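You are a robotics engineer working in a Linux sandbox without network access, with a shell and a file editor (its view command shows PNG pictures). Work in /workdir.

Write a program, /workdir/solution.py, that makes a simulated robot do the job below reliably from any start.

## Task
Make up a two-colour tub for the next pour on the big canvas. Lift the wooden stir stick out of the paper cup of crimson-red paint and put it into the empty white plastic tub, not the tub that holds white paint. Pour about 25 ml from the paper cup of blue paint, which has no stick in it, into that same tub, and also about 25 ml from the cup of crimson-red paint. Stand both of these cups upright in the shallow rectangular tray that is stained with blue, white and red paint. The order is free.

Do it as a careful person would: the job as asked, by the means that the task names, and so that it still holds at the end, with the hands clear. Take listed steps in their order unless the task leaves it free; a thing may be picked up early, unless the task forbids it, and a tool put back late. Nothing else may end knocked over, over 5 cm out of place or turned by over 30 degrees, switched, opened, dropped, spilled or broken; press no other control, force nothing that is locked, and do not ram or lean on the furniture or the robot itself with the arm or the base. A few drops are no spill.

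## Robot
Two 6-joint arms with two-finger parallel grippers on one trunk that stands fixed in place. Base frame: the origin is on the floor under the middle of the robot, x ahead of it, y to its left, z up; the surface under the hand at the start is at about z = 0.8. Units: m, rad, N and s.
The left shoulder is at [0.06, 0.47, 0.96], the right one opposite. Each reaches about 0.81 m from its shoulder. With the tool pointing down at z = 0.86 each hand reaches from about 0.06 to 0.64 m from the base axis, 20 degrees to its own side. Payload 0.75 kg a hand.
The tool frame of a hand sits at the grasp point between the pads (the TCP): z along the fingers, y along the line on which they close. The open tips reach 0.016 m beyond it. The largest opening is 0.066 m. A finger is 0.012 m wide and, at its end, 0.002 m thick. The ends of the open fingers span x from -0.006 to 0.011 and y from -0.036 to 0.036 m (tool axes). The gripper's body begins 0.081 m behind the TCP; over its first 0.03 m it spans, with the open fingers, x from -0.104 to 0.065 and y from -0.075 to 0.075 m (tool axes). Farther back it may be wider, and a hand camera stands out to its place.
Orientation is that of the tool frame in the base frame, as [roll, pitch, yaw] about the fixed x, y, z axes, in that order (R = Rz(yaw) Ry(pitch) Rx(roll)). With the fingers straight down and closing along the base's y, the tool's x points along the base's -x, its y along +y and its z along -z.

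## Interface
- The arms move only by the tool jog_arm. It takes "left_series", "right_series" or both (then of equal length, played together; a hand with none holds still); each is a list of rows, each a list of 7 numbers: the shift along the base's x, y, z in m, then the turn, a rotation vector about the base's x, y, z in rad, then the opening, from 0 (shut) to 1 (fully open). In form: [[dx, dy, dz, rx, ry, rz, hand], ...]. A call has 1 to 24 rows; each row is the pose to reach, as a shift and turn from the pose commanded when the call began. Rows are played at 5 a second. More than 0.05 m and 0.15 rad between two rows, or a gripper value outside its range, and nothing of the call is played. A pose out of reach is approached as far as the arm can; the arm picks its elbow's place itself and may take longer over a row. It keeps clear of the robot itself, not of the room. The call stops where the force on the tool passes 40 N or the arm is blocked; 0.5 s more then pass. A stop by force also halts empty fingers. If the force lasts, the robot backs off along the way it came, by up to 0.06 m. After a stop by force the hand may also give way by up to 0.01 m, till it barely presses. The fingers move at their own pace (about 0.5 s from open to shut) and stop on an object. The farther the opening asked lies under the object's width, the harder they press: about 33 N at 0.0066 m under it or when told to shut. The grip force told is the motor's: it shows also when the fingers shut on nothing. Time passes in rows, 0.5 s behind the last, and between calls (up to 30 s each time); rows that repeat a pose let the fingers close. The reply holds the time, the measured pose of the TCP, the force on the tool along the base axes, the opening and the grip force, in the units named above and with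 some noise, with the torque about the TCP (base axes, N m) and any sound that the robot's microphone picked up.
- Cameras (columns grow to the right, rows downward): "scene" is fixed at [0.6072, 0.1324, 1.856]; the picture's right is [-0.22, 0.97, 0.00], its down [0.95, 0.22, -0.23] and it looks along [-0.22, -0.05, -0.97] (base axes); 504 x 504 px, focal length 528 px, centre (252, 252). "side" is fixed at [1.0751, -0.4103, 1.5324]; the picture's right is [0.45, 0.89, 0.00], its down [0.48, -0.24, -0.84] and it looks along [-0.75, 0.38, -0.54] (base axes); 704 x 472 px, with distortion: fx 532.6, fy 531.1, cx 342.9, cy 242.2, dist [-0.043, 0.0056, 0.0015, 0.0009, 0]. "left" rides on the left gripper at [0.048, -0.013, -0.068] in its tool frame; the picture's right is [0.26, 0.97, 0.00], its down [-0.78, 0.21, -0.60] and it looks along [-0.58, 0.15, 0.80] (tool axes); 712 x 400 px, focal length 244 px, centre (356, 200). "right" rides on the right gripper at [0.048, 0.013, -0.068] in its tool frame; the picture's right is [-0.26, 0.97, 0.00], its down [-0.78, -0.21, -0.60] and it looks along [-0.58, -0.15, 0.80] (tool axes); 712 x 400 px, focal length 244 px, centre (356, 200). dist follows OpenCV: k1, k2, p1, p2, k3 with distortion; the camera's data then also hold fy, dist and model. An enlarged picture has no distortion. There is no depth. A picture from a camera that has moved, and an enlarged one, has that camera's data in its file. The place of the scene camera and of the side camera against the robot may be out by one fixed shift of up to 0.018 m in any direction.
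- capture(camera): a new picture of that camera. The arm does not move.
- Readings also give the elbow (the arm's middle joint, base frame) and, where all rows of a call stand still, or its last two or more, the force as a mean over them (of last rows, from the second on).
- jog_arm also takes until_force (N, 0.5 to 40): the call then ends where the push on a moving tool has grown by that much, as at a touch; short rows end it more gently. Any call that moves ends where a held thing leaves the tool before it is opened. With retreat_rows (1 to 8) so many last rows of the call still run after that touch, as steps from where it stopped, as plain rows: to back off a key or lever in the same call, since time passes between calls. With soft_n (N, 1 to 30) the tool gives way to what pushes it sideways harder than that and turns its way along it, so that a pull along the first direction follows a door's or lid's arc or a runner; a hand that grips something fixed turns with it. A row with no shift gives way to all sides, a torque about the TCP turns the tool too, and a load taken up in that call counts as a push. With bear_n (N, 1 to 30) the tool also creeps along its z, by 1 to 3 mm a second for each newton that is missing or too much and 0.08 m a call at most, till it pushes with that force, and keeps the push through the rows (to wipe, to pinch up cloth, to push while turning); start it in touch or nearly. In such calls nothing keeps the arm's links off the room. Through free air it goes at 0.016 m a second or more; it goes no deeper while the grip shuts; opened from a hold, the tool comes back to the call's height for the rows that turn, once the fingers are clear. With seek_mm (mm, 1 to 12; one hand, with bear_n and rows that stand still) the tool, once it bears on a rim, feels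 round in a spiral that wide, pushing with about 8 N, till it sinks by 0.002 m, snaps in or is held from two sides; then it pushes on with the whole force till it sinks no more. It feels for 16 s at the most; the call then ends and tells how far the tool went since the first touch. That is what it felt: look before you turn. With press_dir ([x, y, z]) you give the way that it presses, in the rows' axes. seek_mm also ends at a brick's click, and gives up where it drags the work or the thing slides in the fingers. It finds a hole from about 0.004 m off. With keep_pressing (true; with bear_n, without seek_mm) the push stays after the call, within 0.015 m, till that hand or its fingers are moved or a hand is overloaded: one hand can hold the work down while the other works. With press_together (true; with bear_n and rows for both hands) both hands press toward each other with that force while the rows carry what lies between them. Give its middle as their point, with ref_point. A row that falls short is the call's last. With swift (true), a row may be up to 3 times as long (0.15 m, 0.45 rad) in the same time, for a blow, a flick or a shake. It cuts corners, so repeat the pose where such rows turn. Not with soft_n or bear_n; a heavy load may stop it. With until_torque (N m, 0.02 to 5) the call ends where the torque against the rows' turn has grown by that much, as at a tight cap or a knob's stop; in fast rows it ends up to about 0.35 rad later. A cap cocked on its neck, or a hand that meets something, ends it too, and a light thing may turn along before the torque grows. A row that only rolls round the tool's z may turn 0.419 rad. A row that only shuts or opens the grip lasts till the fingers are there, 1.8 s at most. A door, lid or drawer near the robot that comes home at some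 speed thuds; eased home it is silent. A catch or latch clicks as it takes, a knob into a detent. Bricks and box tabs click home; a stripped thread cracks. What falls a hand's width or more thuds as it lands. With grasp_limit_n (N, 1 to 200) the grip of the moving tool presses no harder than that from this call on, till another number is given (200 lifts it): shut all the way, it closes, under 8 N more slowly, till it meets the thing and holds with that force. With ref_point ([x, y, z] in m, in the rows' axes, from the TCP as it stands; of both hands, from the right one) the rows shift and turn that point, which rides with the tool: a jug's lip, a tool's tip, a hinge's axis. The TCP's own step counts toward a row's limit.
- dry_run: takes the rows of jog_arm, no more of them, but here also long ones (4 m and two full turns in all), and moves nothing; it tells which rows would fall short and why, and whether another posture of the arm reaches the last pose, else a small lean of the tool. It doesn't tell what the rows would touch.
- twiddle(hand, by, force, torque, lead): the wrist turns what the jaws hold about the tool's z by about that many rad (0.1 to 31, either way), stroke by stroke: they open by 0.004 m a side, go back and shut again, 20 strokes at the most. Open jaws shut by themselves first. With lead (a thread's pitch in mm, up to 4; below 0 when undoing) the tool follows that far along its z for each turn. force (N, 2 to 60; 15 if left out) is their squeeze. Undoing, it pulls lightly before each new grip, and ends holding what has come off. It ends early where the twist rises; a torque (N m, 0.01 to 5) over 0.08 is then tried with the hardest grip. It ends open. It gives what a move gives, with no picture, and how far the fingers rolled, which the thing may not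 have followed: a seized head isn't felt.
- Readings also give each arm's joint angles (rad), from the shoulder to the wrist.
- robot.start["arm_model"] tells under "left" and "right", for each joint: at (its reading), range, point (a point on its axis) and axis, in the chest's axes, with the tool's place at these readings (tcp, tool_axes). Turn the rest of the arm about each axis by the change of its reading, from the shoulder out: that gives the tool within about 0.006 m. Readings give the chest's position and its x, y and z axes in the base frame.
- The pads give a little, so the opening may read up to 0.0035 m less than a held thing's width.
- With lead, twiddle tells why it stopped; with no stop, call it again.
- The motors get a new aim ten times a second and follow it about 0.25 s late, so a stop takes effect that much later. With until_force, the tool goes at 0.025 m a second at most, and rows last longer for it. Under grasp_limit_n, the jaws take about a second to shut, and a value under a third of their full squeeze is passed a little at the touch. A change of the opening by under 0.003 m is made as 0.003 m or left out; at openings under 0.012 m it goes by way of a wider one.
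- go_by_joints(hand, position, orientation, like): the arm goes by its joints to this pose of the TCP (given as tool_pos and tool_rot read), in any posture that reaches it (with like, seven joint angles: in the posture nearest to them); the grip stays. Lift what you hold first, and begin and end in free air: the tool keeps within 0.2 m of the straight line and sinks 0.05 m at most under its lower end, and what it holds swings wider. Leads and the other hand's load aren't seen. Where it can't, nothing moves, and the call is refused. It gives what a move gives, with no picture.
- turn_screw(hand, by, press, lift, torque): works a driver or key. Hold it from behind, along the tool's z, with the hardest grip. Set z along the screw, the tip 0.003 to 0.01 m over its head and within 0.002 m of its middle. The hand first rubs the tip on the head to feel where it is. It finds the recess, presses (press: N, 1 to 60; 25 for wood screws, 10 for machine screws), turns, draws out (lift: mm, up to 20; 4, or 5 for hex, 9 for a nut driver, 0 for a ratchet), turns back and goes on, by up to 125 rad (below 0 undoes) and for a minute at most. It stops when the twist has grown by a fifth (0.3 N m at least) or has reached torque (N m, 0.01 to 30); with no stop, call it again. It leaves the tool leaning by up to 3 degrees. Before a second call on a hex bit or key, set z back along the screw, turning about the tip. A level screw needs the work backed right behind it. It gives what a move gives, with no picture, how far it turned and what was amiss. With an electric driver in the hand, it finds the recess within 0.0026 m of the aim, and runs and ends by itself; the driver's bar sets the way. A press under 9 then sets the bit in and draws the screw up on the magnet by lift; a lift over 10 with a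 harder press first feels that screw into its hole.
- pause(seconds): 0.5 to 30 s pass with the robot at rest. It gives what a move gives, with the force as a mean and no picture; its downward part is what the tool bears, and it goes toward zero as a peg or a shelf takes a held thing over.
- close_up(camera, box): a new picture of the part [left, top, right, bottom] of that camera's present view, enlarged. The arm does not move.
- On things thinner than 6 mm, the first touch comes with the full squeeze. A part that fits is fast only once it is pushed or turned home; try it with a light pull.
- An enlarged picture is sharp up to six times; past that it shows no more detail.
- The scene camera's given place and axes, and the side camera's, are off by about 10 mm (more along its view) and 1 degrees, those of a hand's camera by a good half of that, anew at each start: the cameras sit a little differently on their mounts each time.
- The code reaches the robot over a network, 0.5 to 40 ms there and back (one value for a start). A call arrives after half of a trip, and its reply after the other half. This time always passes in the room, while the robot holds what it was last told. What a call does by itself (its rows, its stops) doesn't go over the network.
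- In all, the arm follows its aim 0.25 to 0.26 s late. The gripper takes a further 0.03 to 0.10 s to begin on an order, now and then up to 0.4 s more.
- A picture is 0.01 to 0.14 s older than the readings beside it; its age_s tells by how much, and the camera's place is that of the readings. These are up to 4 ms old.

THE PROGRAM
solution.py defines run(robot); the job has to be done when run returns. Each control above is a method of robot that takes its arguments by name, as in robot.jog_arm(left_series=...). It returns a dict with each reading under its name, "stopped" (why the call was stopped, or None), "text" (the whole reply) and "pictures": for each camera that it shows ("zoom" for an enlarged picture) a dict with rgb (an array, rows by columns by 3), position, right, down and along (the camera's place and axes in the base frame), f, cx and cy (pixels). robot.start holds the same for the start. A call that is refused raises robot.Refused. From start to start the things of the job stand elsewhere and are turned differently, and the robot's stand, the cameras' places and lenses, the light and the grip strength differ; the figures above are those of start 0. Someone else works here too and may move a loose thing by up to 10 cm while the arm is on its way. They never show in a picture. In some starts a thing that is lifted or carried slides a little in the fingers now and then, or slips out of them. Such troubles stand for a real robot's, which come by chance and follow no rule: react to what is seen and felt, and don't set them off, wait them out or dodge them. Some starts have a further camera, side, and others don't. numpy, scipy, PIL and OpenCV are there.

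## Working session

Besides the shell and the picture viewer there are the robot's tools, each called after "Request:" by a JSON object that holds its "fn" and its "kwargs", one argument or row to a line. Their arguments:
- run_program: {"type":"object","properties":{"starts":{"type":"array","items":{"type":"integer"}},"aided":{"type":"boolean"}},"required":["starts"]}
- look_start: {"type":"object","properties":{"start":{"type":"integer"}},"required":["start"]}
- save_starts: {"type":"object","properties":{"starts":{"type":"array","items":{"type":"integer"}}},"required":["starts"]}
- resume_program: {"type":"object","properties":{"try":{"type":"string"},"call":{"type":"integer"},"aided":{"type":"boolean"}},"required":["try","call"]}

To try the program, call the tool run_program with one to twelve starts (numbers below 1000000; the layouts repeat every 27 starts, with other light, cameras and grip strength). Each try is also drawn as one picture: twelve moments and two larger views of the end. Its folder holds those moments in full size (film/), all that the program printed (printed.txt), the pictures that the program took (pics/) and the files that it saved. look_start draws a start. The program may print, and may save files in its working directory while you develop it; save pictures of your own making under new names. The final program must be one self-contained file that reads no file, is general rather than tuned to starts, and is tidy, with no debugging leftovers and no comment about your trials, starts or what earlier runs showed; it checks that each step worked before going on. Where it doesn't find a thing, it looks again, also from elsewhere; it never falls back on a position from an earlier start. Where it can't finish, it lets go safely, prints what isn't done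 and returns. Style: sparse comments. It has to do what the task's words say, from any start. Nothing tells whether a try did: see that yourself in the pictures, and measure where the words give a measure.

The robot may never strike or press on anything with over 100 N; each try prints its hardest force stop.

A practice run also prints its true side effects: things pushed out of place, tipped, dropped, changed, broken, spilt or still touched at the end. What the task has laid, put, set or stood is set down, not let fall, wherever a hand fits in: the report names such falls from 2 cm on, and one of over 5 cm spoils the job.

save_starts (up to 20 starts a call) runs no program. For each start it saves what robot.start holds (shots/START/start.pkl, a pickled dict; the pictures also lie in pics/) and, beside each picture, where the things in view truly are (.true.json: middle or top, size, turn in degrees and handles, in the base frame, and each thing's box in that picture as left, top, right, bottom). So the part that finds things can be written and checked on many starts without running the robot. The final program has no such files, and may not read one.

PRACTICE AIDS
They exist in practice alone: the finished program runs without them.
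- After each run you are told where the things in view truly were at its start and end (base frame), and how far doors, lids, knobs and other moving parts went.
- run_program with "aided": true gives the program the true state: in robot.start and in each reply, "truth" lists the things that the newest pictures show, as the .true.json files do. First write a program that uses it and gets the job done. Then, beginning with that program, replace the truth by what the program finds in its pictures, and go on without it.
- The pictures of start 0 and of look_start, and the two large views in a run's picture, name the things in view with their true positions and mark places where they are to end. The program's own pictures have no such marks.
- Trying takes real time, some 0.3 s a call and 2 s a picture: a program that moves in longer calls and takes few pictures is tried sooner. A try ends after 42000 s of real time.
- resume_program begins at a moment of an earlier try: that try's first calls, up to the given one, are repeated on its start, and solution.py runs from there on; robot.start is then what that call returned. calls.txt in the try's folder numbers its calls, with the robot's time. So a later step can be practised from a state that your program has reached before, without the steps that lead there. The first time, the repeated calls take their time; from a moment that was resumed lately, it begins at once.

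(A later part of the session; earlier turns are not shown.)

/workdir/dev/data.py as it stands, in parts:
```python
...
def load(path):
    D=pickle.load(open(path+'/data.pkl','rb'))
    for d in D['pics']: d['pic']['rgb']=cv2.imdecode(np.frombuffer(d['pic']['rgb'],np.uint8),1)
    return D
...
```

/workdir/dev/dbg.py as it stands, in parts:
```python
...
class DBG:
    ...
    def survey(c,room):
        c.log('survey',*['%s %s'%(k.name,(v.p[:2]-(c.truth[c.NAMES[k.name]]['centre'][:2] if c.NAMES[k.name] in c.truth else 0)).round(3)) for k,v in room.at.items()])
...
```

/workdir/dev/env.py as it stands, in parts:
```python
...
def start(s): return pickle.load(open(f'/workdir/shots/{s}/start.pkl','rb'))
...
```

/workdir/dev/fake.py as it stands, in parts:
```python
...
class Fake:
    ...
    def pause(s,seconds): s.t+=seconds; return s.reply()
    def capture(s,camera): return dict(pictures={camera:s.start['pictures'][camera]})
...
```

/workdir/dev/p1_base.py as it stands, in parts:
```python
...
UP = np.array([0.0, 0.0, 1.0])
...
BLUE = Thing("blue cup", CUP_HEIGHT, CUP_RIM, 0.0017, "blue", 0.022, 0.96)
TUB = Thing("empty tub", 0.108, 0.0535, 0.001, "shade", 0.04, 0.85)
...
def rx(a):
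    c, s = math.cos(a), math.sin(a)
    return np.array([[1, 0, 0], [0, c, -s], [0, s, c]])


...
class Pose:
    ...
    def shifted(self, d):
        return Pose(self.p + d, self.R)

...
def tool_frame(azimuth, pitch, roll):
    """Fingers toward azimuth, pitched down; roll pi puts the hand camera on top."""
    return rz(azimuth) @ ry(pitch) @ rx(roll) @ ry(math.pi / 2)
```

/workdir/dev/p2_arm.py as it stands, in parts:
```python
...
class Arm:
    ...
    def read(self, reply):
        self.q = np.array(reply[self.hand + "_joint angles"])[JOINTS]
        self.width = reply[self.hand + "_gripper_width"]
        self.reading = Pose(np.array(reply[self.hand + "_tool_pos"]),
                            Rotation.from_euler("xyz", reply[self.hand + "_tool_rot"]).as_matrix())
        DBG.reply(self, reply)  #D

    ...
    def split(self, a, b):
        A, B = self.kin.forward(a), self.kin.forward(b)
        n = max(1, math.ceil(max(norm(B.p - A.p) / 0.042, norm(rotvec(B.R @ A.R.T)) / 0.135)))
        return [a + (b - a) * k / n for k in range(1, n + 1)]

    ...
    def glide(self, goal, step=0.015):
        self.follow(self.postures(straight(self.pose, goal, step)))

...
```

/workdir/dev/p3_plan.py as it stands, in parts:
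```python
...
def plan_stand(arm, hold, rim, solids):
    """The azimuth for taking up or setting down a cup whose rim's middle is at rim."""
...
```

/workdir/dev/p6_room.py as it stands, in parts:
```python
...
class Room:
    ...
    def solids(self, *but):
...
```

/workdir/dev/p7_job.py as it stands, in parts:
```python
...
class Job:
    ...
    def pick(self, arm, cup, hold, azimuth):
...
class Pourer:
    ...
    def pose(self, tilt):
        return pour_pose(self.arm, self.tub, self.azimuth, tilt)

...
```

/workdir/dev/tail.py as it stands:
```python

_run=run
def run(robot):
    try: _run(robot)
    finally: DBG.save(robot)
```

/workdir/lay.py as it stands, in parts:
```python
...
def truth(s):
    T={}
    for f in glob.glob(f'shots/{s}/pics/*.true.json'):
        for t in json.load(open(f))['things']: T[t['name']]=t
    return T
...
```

```bash
cd /workdir; grep -nE ' (10[5-9]|11[0-4])\.[0-9]' runs/013_start12/calls.txt | head; cat > solution.py <<'EOF'
import numpy as np
def run(robot):
    r=robot.start
    def show(r):
        t=[t for t in robot.capture(camera='left')['truth'] if t['name']=='blue paint cup']
        print(r['t'],r['left_tool_pos'],r['left_gripper_width'],r['left_finger_force'],t and (t[0]['centre'],t[0]['tilt']),r['stopped'] and 'STOP')
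    show(robot.pause(seconds=0.5))
    for i in range(12):
        r=robot.jog_arm(left_series=[[0,0,0.008*k,0,0,0,0] for k in (1,2)])
        show(r)
        if r['stopped']: break
EOF
grep -h "hold shut" runs/013_*/log.txt | cut -c1-130; grep -h "hold stand" runs/013_*/log.txt | cut -c1-130
```

```text
53:53 105.2 s jog_arm
54:54 107.7 s jog_arm
55:55 107.8 s close_up
56:56 110.3 s jog_arm
57:57 113.9 s jog_arm
 102.3 hold shut w 0.004 sure 0.989 dp [-2.2  1.2  0.5] dr [ 3.8 -4.4  0. ] ([0.466, -0.054, 0.842], 7)
 230.6 hold shut w 0.006 sure 0.975 dp [0.6 1.3 0.9] dr [ 0.7 -1.4 -0. ] ([0.694, 0.228, 0.841], 1)
 110.0 hold shut w 0.011 sure 0.797 dp [  8.3   0.3 -10. ] dr [-0.4 23.6  0. ] ([0.427, -0.002, 0.841], 5)
 221.8 hold shut w 0.005 sure 0.888 dp [-2.1  0.6  4.2] dr [ 3.4  9.6 -0. ] ([0.416, -0.018, 0.84], 1)
 355.6 hold shut w 0.004 sure 0.963 dp [-1.8  0.5  4.5] dr [ 2.3 -0.3  0. ] ([0.694, 0.224, 0.84], 1)
 102.9 hold shut w 0.005 sure 0.834 dp [-0.3  0.9  4.8] dr [ 3.2  0.  -0. ] ([0.452, -0.038, 0.84], 1)
 228.6 hold shut w 0.006 sure 0.979 dp [ 1.   1.5 -0.4] dr [ 1.4 -1.7 -0. ] ([0.694, 0.278, 0.84], 2)
 107.7 hold shut w 0.006 sure 0.86 dp [ 0.5 -4.1 -2.2] dr [3.2 4.  0. ] ([0.379, 0.033, 0.843], 9)
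 150.6 hold shut w 0.005 sure 0.862 dp [0.1 0.7 4.1] dr [ 4.8 -6.1  0. ] ([0.374, 0.06, 0.842], 4)
 284.0 hold shut w 0.005 sure 0.953 dp [ 0.6  2.5 -2.1] dr [ 5.  -4.9  0. ] ([0.692, 0.224, 0.842], 6)
  99.3 hold shut w 0.006 sure 0.863 dp [1.  1.2 1. ] dr [ 0.3  0.9 -0. ] ([0.521, -0.017, 0.84], 2)
 223.8 hold shut w 0.006 sure 0.973 dp [1.8 1.4 0.5] dr [1.7 0.7 0. ] ([0.691, 0.228, 0.84], 2)
 272.0 hold shut w 0.005 sure 0.898 dp [-2.  -0.2  1.6] dr [-1.1  3.  -0. ] ([0.536, -0.096, 0.839], 0)
 321.9 hold shut w 0.005 sure 0.976 dp [0.  0.6 5.3] dr [2.4 0.2 0. ] ([0.538, 0.055, 0.843], 0)
 446.0 hold shut w 0.005 sure 0.984 dp [-1.2  0.5  3.5] dr [ 3.  -0.3  0. ] ([0.695, 0.177, 0.839], 1)
 487.6 hold shut w 0.005 sure 0.982 dp [-0.2  1.3 -0.6] dr [ 5.5 -4.9 -0. ] ([0.645, 0.196, 0.842], 6)
 117.4 hold shut w 0.005 sure 0.993 dp [-0.6  1.6  2. ] dr [ 2.2 -1.2 -0. ] ([0.454, -0.044, 0.84], 1)
 244.8 hold shut w 0.005 sure 0.967 dp [0.3 1.7 1.2] dr [ 2.4 -2.5 -0. ] ([0.696, 0.227, 0.84], 1)
 290.9 hold shut w 0.005 sure 0.98 dp [-1.1  1.1  3.8] dr [ 1.4 -2.  -0. ] ([0.675, 0.256, 0.84], 1)
 103.4 hold shut w 0.006 sure 0.976 dp [ 2.8  2.6 -2.9] dr [ 0.7  0.  -0. ] ([0.473, -0.045, 0.841], 3)
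 235.6 hold shut w 0.006 sure 0.979 dp [1.1 1.1 2. ] dr [ 0.7 -0.1  0. ] ([0.693, 0.227, 0.841], 3)
 191.4 hold stand w 0.004 sure 0.984 dp [-0.1 -0.1  0.5] dr [-0.  -0.2  0. ] ([0.543, 0.115, 0.881], 3)
 317.5 hold stand w 0.005 sure 0.985 dp [ 0.  -0.   0.3] dr [-0.1 -1.6 -0. ] ([0.513, 0.201, 0.887], 3)
 315.2 hold stand w 0.005 sure 0.85 dp [1.5 0.5 0.2] dr [-0.  -7.7  0. ] ([0.531, 0.119, 0.884], 9)
 439.2 hold stand w 0.004 sure 0.98 dp [ 0.1 -0.1  1.1] dr [ 0.  -2.2 -0. ] ([0.504, 0.204, 0.887], 2)
 195.5 hold stand w 0.005 sure 0.925 dp [ 0.1 -0.1  0.4] dr [ 0.  -1.1  0. ] ([0.525, 0.141, 0.881], 3)
 313.8 hold stand w 0.005 sure 0.991 dp [ 0.  -0.   0.3] dr [-0.2 -1.2 -0. ] ([0.523, 0.231, 0.883], 2)
 241.3 hold stand w 0.005 sure 0.923 dp [-0.  -0.3  0.6] dr [-0.1  0.1  0. ] ([0.54, 0.107, 0.888], 2)
 369.3 hold stand w 0.003 sure 0.985 dp [ 0.2  0.2 -0. ] dr [-0.1 -0.7  0. ] ([0.52, 0.193, 0.886], 0)
 184.8 hold stand w 0.005 sure 0.911 dp [ 0.1 -0.1  0.4] dr [-0.  -1.1 -0. ] ([0.534, 0.105, 0.879], 2)
 308.7 hold stand w 0.006 sure 0.984 dp [-0.5 -0.5  1.2] dr [-0.   0.9  0. ] ([0.506, 0.199, 0.879], 0)
 278.5 hold stand w 0.005 sure 0.874 dp [-0.7  0.   0.3] dr [ 0.  -0.7 -0. ] ([0.539, 0.061, 0.875], 4)
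 408.6 hold stand w 0.005 sure 0.988 dp [ 0.2 -0.   0.4] dr [-0.1 -1.7 -0. ] ([0.544, 0.067, 0.882], 3)
 450.3 hold stand w 0.004 sure 0.984 dp [-2.3 -0.1  2.1] dr [-0.1 -1.9 -0. ] ([0.651, 0.196, 0.884], 5)
 575.4 hold stand w 0.003 sure 0.953 dp [ 0.1 -0.1  0.6] dr [ 0.2  1.4 -0. ] ([0.522, 0.164, 0.883], 1)
 207.2 hold stand w 0.004 sure 0.983 dp [-0.4 -0.2  1.6] dr [-0.1 -5.8  0. ] ([0.546, 0.112, 0.879], 5)
 248.9 hold stand w 0.005 sure 0.973 dp [-1.1 -0.2  1.7] dr [-0.2  0.4 -0. ] ([0.676, 0.258, 0.879], 4)
 193.4 hold stand w 0.005 sure 0.975 dp [-0.1 -0.4  0.5] dr [-0.   0.2  0. ] ([0.521, 0.078, 0.884], 3)
 320.3 hold stand w 0.004 sure 0.985 dp [-0.4 -0.3  0.9] dr [-0.1 -1.8  0. ] ([0.509, 0.165, 0.883], 4)
```

Request:
{"fn": "resume_program", "kwargs": {
  "try": "013_start12",
  "call": 55,
  "aided": true
}}

```text
start 12: the program ran to its end; ended at 120 s after 22 calls; force stops 0; side effects: blue cup was dropped, not set down; picture: runs/016_start12/film.png
truly, at the start (base frame, m): magenta stir stick middle [0.675, 0.238, 0.867], turned 148.0 degrees; used mixing tub middle [0.344, 0.21, 0.854], turned -84.0 degrees; blue paint cup middle [0.38, 0.034, 0.839], turned 21.0 degrees; drip tray middle [0.52, 0.15, 0.811], turned 90.0 degrees; magenta paint cup middle [0.693, 0.227, 0.839], turned 90.0 degrees; white stir stick middle [0.427, -0.441, 0.861], turned 109.0 degrees; white paint tub middle [0.43, -0.45, 0.854], turned 90.0 degrees; airbrush middle [0.522, 0.342, 0.808], turned 179.0 degrees
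truly, at the end (base frame, m): magenta stir stick middle [0.334, 0.214, 0.862], turned 122.0 degrees; used mixing tub middle [0.344, 0.21, 0.854], turned -84.0 degrees; blue paint cup middle [0.373, 0.068, 0.839], turned 44.0 degrees; drip tray middle [0.52, 0.15, 0.811], turned 90.0 degrees; magenta paint cup middle [0.694, 0.226, 0.839], turned 90.0 degrees; blue stir stick middle [0.39, -0.15, 0.801], turned 90.0 degrees; upturned paper cup middle [0.654, 0.122, 0.839], turned -50.0 degrees; white stir stick middle [0.427, -0.441, 0.861], turned 109.0 degrees; white paint tub middle [0.43, -0.45, 0.854], turned 90.0 degrees; airbrush middle [0.522, 0.342, 0.808], turned 179.0 degrees; white paint bottle cap middle [0.368, -0.87, 0.951], turned 130.0 degrees; white paint bottle middle [0.368, -0.87, 0.878], turned 130.0 degrees
108.9 [0.3749, 0.0638, 0.8571] 0.0063 18.7 ([0.379, 0.033, 0.843], 9) None
110.3 [0.3745, 0.0656, 0.8625] 0.0046 19.0 ([0.374, 0.034, 0.845], 13) None
111.3 [0.3746, 0.0645, 0.8716] 0.0046 18.6 ([0.374, 0.033, 0.854], 13) None
112.3 [0.3738, 0.0647, 0.8811] 0.0046 18.4 ([0.373, 0.033, 0.864], 14) None
113.3 [0.3739, 0.0646, 0.8975] 0.0046 19.2 ([0.373, 0.033, 0.88], 14) None
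114.2 [0.3739, 0.064, 0.9133] 0.0046 18.6 ([0.373, 0.033, 0.896], 14) None
115.2 [0.3739, 0.0643, 0.928] 0.0046 19.2 ([0.373, 0.033, 0.911], 14) None
116.2 [0.376, 0.0626, 0.9474] 0.0046 18.6 ([0.375, 0.031, 0.93], 14) None
117.2 [0.3769, 0.0616, 0.9645] 0.0046 18.5 ([0.376, 0.03, 0.947], 14) None
118.1 [0.377, 0.0609, 0.9848] 0.0046 18.8 ([0.377, 0.03, 0.968], 13) None
120.0 [0.3764, 0.061, 1.01] 0.0 25.7 ([0.373, 0.068, 0.839], 0) STOP
```

```bash
cd /workdir && cat > solution.py <<'EOF'
import numpy as np
def run(robot):
    def show(r):
        t=[t for t in robot.capture(camera='left')['truth'] if t['name']=='blue paint cup']
        print(r['t'],r['left_tool_pos'],r['left_gripper_width'],r['left_finger_force'],t and (t[0]['centre'],t[0]['tilt']),r['stopped'] and 'STOP')
    show(robot.jog_arm(left_series=[[0.001*k,-0.0015*k,-0.004*k,0,0,0,0.45] for k in (1,2,3)]))
    show(robot.jog_arm(left_series=[[0,0,0,0,0,0,0]]*6,grasp_limit_n=200))
    for i in range(9):
        r=robot.jog_arm(left_series=[[0,0,0.008*k,0,0,0,0] for k in (1,2,3)])
        show(r)
        if r['stopped']: break
EOF
```

```text
(no output)
```

Request:
{"fn": "resume_program", "kwargs": {
  "try": "013_start12",
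  "call": 53,
  "aided": true
}}

```text
start 12: the program ran to its end; ended at 119 s after 22 calls; force stops 0; side effects: blue cup is still touched; picture: runs/017_start12/film.png
truly, at the start (base frame, m): magenta stir stick middle [0.675, 0.238, 0.867], turned 148.0 degrees; used mixing tub middle [0.344, 0.21, 0.854], turned -84.0 degrees; blue paint cup middle [0.38, 0.034, 0.839], turned 21.0 degrees; drip tray middle [0.52, 0.15, 0.811], turned 90.0 degrees; magenta paint cup middle [0.693, 0.227, 0.839], turned 90.0 degrees; white stir stick middle [0.427, -0.441, 0.861], turned 109.0 degrees; white paint tub middle [0.43, -0.45, 0.854], turned 90.0 degrees; airbrush middle [0.522, 0.342, 0.808], turned 179.0 degrees
truly, at the end (base frame, m): magenta stir stick middle [0.334, 0.214, 0.862], turned 122.0 degrees; used mixing tub middle [0.344, 0.21, 0.854], turned -84.0 degrees; blue paint cup middle [0.374, 0.024, 1.034], turned -10.0 degrees; drip tray middle [0.52, 0.15, 0.811], turned 90.0 degrees; magenta paint cup middle [0.694, 0.226, 0.839], turned 90.0 degrees; blue stir stick middle [0.39, -0.15, 0.801], turned 90.0 degrees; white stir stick middle [0.427, -0.441, 0.861], turned 109.0 degrees; upturned paper cup middle [0.654, 0.122, 0.839], turned -50.0 degrees; white paint tub middle [0.43, -0.45, 0.854], turned 90.0 degrees; white paint bottle cap middle [0.368, -0.87, 0.951], turned 130.0 degrees; airbrush middle [0.522, 0.342, 0.808], turned 179.0 degrees; white paint bottle middle [0.368, -0.87, 0.878], turned 130.0 degrees
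106.3 [0.3758, 0.0606, 0.8456] 0.0296 0.1 ([0.385, 0.037, 0.84], 3) None
108.3 [0.3784, 0.0602, 0.8458] 0.0044 33.2 ([0.38, 0.03, 0.846], 23) None
109.5 [0.376, 0.0606, 0.8538] 0.0044 32.9 ([0.378, 0.031, 0.853], 24) None
110.6 [0.3757, 0.0607, 0.8704] 0.0044 32.8 ([0.377, 0.031, 0.869], 24) None
111.8 [0.3765, 0.0598, 0.8941] 0.0044 32.5 ([0.378, 0.03, 0.893], 24) None
113.0 [0.3772, 0.0591, 0.9167] 0.0044 33.3 ([0.378, 0.029, 0.916], 24) None
114.2 [0.3773, 0.0595, 0.9405] 0.0044 33.1 ([0.378, 0.03, 0.939], 24) None
115.3 [0.3795, 0.0573, 0.9731] 0.0044 32.8 ([0.381, 0.028, 0.972], 24) None
116.5 [0.3793, 0.0569, 1.0053] 0.0036 33.5 ([0.375, 0.024, 0.994], 24) None
117.7 [0.3797, 0.0566, 1.033] 0.0034 33.1 ([0.375, 0.024, 1.022], 24) None
118.7 [0.3787, 0.057, 1.0451] 0.0034 32.6 ([0.374, 0.024, 1.034], 24) None
```

```bash
cd /workdir
cat > dev/exp_head.py <<'EOF'

class Proxy:
    def __init__(s,robot,old): s.r=robot; s.start={**old,**{k:v for k,v in robot.start.items() if k!='pictures'}}
    def __getattr__(s,n): return getattr(s.r,n)
def resumed(robot,run):
    D=pickle.load(open('/workdir/runs/'+run+'/data.pkl','rb')); R=Proxy(robot,D['start']); R.start.update({k:v for k,v in robot.pause(seconds=.5).items() if k!='pictures'})
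    job=Job(R); d=[d for d in D['pics'] if d.get('hand')=='left'][-1]; arm=job.arm=job.arms[0]
    arm.mount=Pose(*d['mnt']); arm.twist=d['twist']; job.room.stick_in=TUB; job.room.survey()
    job.room.shift[:2]=np.mean([np.array(DBG.truth[DBG.NAMES[t.name]]['centre'][:2])-job.room.at[t].p[:2] for t in STANDING],0); job.room.survey()
    return job,arm
def state(arm,cup):
    t=[t for t in arm.robot.capture(camera='left')['truth'] if t['name']==DBG.NAMES[cup.name]][0]
    return '%d:%.1f/%d/%d'%(round((t['centre'][2]-.839)*1000),arm.width*1000,round((arm.pose.p[2]-t['centre'][2])*1000),t['tilt'])
EOF
cat > dev/exp.sh <<'EOF'
cd /workdir; cat dev/p1_base.py dev/dbg.py dev/p[2-9]_*.py dev/exp_head.py dev/x.py > solution.py; python -m py_compile solution.py
EOF
grep -nE ' (8[0-9])\.[0-9]' runs/013_start12/calls.txt | head; grep -nE ' 26[0-9]\.[0-9]' runs/013_start8/calls.txt
cat > dev/x.py <<'EOF'
PITCH,FORCE,DEPTH=74,10,0.027
def pinch(arm,pitch,depth):
    c, s, slope = math.cos(pitch), math.sin(pitch), math.tan(pitch - 0.23)
    ahead = (depth + 0.006 * c) / slope / 2
    R = tool_frame(0, pitch, math.pi)
    tcp = np.array([ahead - 0.005, 0, -depth]) - R @ [0.0025, 0, 0.016]
    return Pose(np.array([0, -arm.side * 0.0325, 0]), rx(arm.side * TAPER)) @ Pose(tcp, R)
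def run(robot):
    global CUP_GRIP
    CUP_GRIP=FORCE
    job,arm=resumed(robot,'013_start12'); cup=BLUE
    hold=pinch(arm,math.radians(PITCH),DEPTH); score,az=plan_stand(arm,hold,job.room.at[cup].p,job.room.solids(cup)); print(score)
    job.pick(arm,cup,hold,az); out=[state(arm,cup)]
    try:
        for d in [UP*.03]*5+[np.array([0,.04,0])]*4+[np.array([0,-.04,0])]*4+[-UP*.03]*5:
            arm.glide(arm.pose.shifted(d),0.008); out.append(state(arm,cup))
    finally: print(*out); print(open('log.txt').read().split('hold')[-1][:120])
EOF
bash dev/exp.sh
```

```text
38:38 82.9 s jog_arm
39:39 83.0 s capture
40:40 86.7 s close_up
114:114 260.4 s jog_arm
115:115 262.7 s jog_arm
116:116 267.4 s jog_arm
117:117 267.5 s capture
```

Request:
{"fn": "resume_program", "kwargs": {
  "try": "013_start12",
  "call": 39,
  "aided": true
}}

```text
start 12: the program crashed; ended at 120 s after 23 calls; force stops 0; side effects: blue cup was dropped, not set down; picture: runs/018_start12/film.png
truly, at the start (base frame, m): magenta stir stick middle [0.675, 0.238, 0.867], turned 148.0 degrees; used mixing tub middle [0.344, 0.21, 0.854], turned -84.0 degrees; blue paint cup middle [0.38, 0.034, 0.839], turned 21.0 degrees; drip tray middle [0.52, 0.15, 0.811], turned 90.0 degrees; magenta paint cup middle [0.693, 0.227, 0.839], turned 90.0 degrees; white stir stick middle [0.427, -0.441, 0.861], turned 109.0 degrees; white paint tub middle [0.43, -0.45, 0.854], turned 90.0 degrees; airbrush middle [0.522, 0.342, 0.808], turned 179.0 degrees
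truly, at the end (base frame, m): magenta stir stick middle [0.334, 0.214, 0.862], turned 122.0 degrees; used mixing tub middle [0.344, 0.21, 0.854], turned -84.0 degrees; blue paint cup middle [0.379, 0.056, 0.839], turned 18.0 degrees; drip tray middle [0.52, 0.15, 0.811], turned 90.0 degrees; magenta paint cup middle [0.694, 0.226, 0.839], turned 90.0 degrees; blue stir stick middle [0.39, -0.15, 0.801], turned 90.0 degrees; upturned paper cup middle [0.654, 0.122, 0.839], turned -50.0 degrees; white stir stick middle [0.427, -0.441, 0.861], turned 109.0 degrees; white paint tub middle [0.43, -0.45, 0.854], turned 90.0 degrees; airbrush middle [0.522, 0.342, 0.808], turned 179.0 degrees; white paint bottle cap middle [0.368, -0.87, 0.951], turned 130.0 degrees; white paint bottle middle [0.368, -0.87, 0.878], turned 130.0 degrees
0.6381546901706062
45:4.6/23/2 73:4.6/23/2 105:4.6/22/2 132:4.6/22/2
 shut w 0.005 sure 0.97 dp [ 0.3 -1.6  4.9] dr [4.9 0.6 0. ] ([0.38, 0.036, 0.84], 3)
 120.0 REPLY ['heard: thud', 'stop
Traceback (most recent call last):
  File "solution.py", line 1680, in run
    arm.glide(arm.pose.shifted(d),0.008); out.append(state(arm,cup))
    ~~~~~~~~~^^^^^^^^^^^^^^^^^^^^^^^^^^^
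  File "solution.py", line 321, in glide
    self.follow(self.postures(straight(self.pose, goal, step)))
    ~~~~~~~~~~~^^^^^^^^^^^^^^^^^^^^^^^^^^^^^^^^^^^^^^^^^^^^^^^^
  File "solution.py", line 307, in follow
    self.send(list(part))
    ~~~~~~~~~^^^^^^^^^^^^
  File "solution.py", line 287, in send
    raise Trouble(f"the {self.hand} arm was stopped: {reply['stopped']}")
<run_path>.Trouble: the left arm was stopped: stopped in row 5 (left hand): the held thing left the tool; the commanded pose is now the measured one
```

```bash
cd /workdir && sed -i 's/^PITCH,FORCE,DEPTH=.*/PITCH,FORCE,DEPTH=74,15,0.042/; s/    finally: print(\*out)/    except Trouble as e: out.append("LOST")\n    finally: print(*out)/' dev/x.py && bash dev/exp.sh
```

```text
(no output)
```

Request:
{"fn": "resume_program", "kwargs": {
  "try": "013_start12",
  "call": 39,
  "aided": true
}}

```text
start 12: the program ran to its end; ended at 145 s after 53 calls; force stops 0; side effects: blue cup is still touched; blue cup does not stay where it was left; picture: runs/019_start12/film.png
truly, at the start (base frame, m): magenta stir stick middle [0.675, 0.238, 0.867], turned 148.0 degrees; used mixing tub middle [0.344, 0.21, 0.854], turned -84.0 degrees; blue paint cup middle [0.38, 0.034, 0.839], turned 21.0 degrees; drip tray middle [0.52, 0.15, 0.811], turned 90.0 degrees; magenta paint cup middle [0.693, 0.227, 0.839], turned 90.0 degrees; white stir stick middle [0.427, -0.441, 0.861], turned 109.0 degrees; white paint tub middle [0.43, -0.45, 0.854], turned 90.0 degrees; airbrush middle [0.522, 0.342, 0.808], turned 179.0 degrees
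truly, at the end (base frame, m): magenta stir stick middle [0.334, 0.214, 0.862], turned 122.0 degrees; used mixing tub middle [0.344, 0.21, 0.854], turned -84.0 degrees; blue paint cup middle [0.374, 0.037, 0.884], turned 12.0 degrees; drip tray middle [0.52, 0.15, 0.811], turned 90.0 degrees; magenta paint cup middle [0.694, 0.226, 0.839], turned 90.0 degrees; blue stir stick middle [0.39, -0.15, 0.801], turned 90.0 degrees; upturned paper cup middle [0.654, 0.122, 0.839], turned -50.0 degrees; airbrush middle [0.522, 0.342, 0.808], turned 179.0 degrees; white stir stick middle [0.427, -0.441, 0.861], turned 109.0 degrees; white paint tub middle [0.43, -0.45, 0.854], turned 90.0 degrees; white paint bottle cap middle [0.368, -0.87, 0.951], turned 130.0 degrees; white paint bottle middle [0.368, -0.87, 0.878], turned 130.0 degrees
truly, parts that move: airbrush trigger slides from 0 (shut) to 3 (open) mm: -0 at the start, -0 to -0 on the way, -0 at the end
0.44858696075554955
47:5.3/4/9 75:5.3/5/10 105:5.3/4/10 136:5.3/4/9 166:5.3/5/9 194:5.3/5/9 196:5.3/5/9 197:5.3/5/10 198:5.3/5/10 199:5.3/5/10 197:5.3/6/10 195:5.3/6/9 194:5.3/5/9 195:5.3/5/9 164:5.3/4/9 134:5.3/5/9 105:5.3/4/9 75:5.3/4/9 45:5.3/4/9
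 shut w 0.007 sure 0.894 dp [ 0.9 -0.5  1.4] dr [ 2.4 -1.2 -0. ] ([0.379, 0.035, 0.84], 3)
```

```bash
cd /workdir && sed -i 's/^PITCH,FORCE,DEPTH=.*/PITCH,FORCE,DEPTH=70,60,0.030/; s/for d in \[UP\*.03\]\*5.*:$/for d in [UP*.03]*3+[UP*.01]*4+[UP*.03]:/' dev/x.py && bash dev/exp.sh
```

```text
(no output)
```

Request:
{"fn": "resume_program", "kwargs": {
  "try": "013_start12",
  "call": 39,
  "aided": true
}}

```text
start 12: the program ran to its end; ended at 120 s after 29 calls; force stops 0; side effects: blue cup is still touched; picture: runs/020_start12/film.png
truly, at the start (base frame, m): magenta stir stick middle [0.675, 0.238, 0.867], turned 148.0 degrees; used mixing tub middle [0.344, 0.21, 0.854], turned -84.0 degrees; blue paint cup middle [0.38, 0.034, 0.839], turned 21.0 degrees; drip tray middle [0.52, 0.15, 0.811], turned 90.0 degrees; magenta paint cup middle [0.693, 0.227, 0.839], turned 90.0 degrees; white stir stick middle [0.427, -0.441, 0.861], turned 109.0 degrees; white paint tub middle [0.43, -0.45, 0.854], turned 90.0 degrees; airbrush middle [0.522, 0.342, 0.808], turned 179.0 degrees
truly, at the end (base frame, m): magenta stir stick middle [0.334, 0.214, 0.862], turned 122.0 degrees; used mixing tub middle [0.344, 0.21, 0.854], turned -84.0 degrees; blue paint cup middle [0.376, 0.03, 0.99], turned 15.0 degrees; drip tray middle [0.52, 0.15, 0.811], turned 90.0 degrees; magenta paint cup middle [0.694, 0.226, 0.839], turned 90.0 degrees; blue stir stick middle [0.39, -0.15, 0.801], turned 90.0 degrees; upturned paper cup middle [0.654, 0.122, 0.839], turned -50.0 degrees; white stir stick middle [0.427, -0.441, 0.861], turned 109.0 degrees; white paint tub middle [0.43, -0.45, 0.854], turned 90.0 degrees; airbrush middle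 [0.522, 0.342, 0.808], turned 179.0 degrees; white paint bottle cap middle [0.368, -0.87, 0.951], turned 130.0 degrees; white paint bottle middle [0.368, -0.87, 0.878], turned 130.0 degrees
0.4747736097280485
40:5.1/12/7 71:5.1/11/7 103:5.1/12/7 132:5.1/11/7 141:5.1/11/7 151:5.1/11/7 LOST
 shut w 0.005 sure 0.874 dp [ 0.6  0.5 -5.1] dr [ 4.  -7.7  0. ] ([0.376, 0.029, 0.844], 7)
```

```bash
cd /workdir && sed -i 's/for d in \[UP\*.03\]\*3.*:$/for d in [np.array([-.004,.004,.03])]*6:/; s/out.append("LOST")/out.append(str(e)[-60:])/' dev/x.py && bash dev/exp.sh
```

```text
(no output)
```

Request:
{"fn": "resume_program", "kwargs": {
  "try": "013_start12",
  "call": 39,
  "aided": true
}}

```text
start 12: the program ran to its end; ended at 125 s after 33 calls; force stops 0; side effects: blue cup is still touched; picture: runs/021_start12/film.png
truly, at the start (base frame, m): magenta stir stick middle [0.675, 0.238, 0.867], turned 148.0 degrees; used mixing tub middle [0.344, 0.21, 0.854], turned -84.0 degrees; blue paint cup middle [0.38, 0.034, 0.839], turned 21.0 degrees; drip tray middle [0.52, 0.15, 0.811], turned 90.0 degrees; magenta paint cup middle [0.693, 0.227, 0.839], turned 90.0 degrees; white stir stick middle [0.427, -0.441, 0.861], turned 109.0 degrees; white paint tub middle [0.43, -0.45, 0.854], turned 90.0 degrees; airbrush middle [0.522, 0.342, 0.808], turned 179.0 degrees
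truly, at the end (base frame, m): magenta stir stick middle [0.334, 0.214, 0.862], turned 122.0 degrees; used mixing tub middle [0.344, 0.21, 0.854], turned -84.0 degrees; blue paint cup middle [0.35, 0.056, 1.06], turned 12.0 degrees; drip tray middle [0.52, 0.15, 0.811], turned 90.0 degrees; magenta paint cup middle [0.694, 0.226, 0.839], turned 90.0 degrees; white stir stick middle [0.427, -0.441, 0.861], turned 109.0 degrees; white paint tub middle [0.43, -0.45, 0.854], turned 90.0 degrees; blue stir stick middle [0.39, -0.15, 0.801], turned 90.0 degrees; upturned paper cup middle [0.654, 0.122, 0.839], turned -50.0 degrees; white paint bottle cap middle [0.368, -0.87, 0.951], turned 130.0 degrees; airbrush middle [0.522, 0.342, 0.808], turned 179.0 degrees; white paint bottle middle [0.368, -0.87, 0.878], turned 130.0 degrees
0.4747736097280485
44:5.3/9/9 75:5.3/8/9 104:5.3/9/9 134:5.3/9/8 166:5.3/8/9 195:5.3/9/9 221:5.3/8/9
 shut w 0.006 sure 0.834 dp [ 2.7 -0.8 -2.9] dr [ 7.7 -6.7  0. ] ([0.379, 0.033, 0.842], 6)
```

```bash
cd /workdir && ls dev && wc -l dev/p*.py && cat dev/build.sh
```

```text
a.py
arm0.py
base.py
build.sh
data.py
dbg.py
ds.py
e1.py
e2.py
e3.py
e4.py
e5.py
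ed.py
env.py
exp.sh
exp_head.py
fake.py
fk.sh
p1_base.py
p2_arm.py
p3_plan.py
p4_view.py
p5_find.py
p6_room.py
p7_job.py
t1.py
t2.py
t_fing.py
t_level.py
t_pour.py
t_rim.py
t_scene.py
t_scene2.py
t_stick.py
t_tray.py
t_tray2.py
tail.py
x.py
  129 dev/p1_base.py
  218 dev/p2_arm.py
  246 dev/p3_plan.py
  172 dev/p4_view.py
  302 dev/p5_find.py
  159 dev/p6_room.py
  371 dev/p7_job.py
 1597 total
#!/bin/bash
# build.sh dev|final
cd /workdir
if [ "$1" = final ]; then
  cat dev/p[1-9]_*.py | grep -v '#D$' | python -c "
import sys,re
s=sys.stdin.read()
s=re.sub(r'\n+(# -{64} )',r'\n\n\n\1',s)
print(s.rstrip())" > solution.py
else
  cat dev/p1_base.py dev/dbg.py dev/p[2-9]_*.py dev/tail.py > solution.py
fi
python -m py_compile solution.py && wc -l solution.py
```

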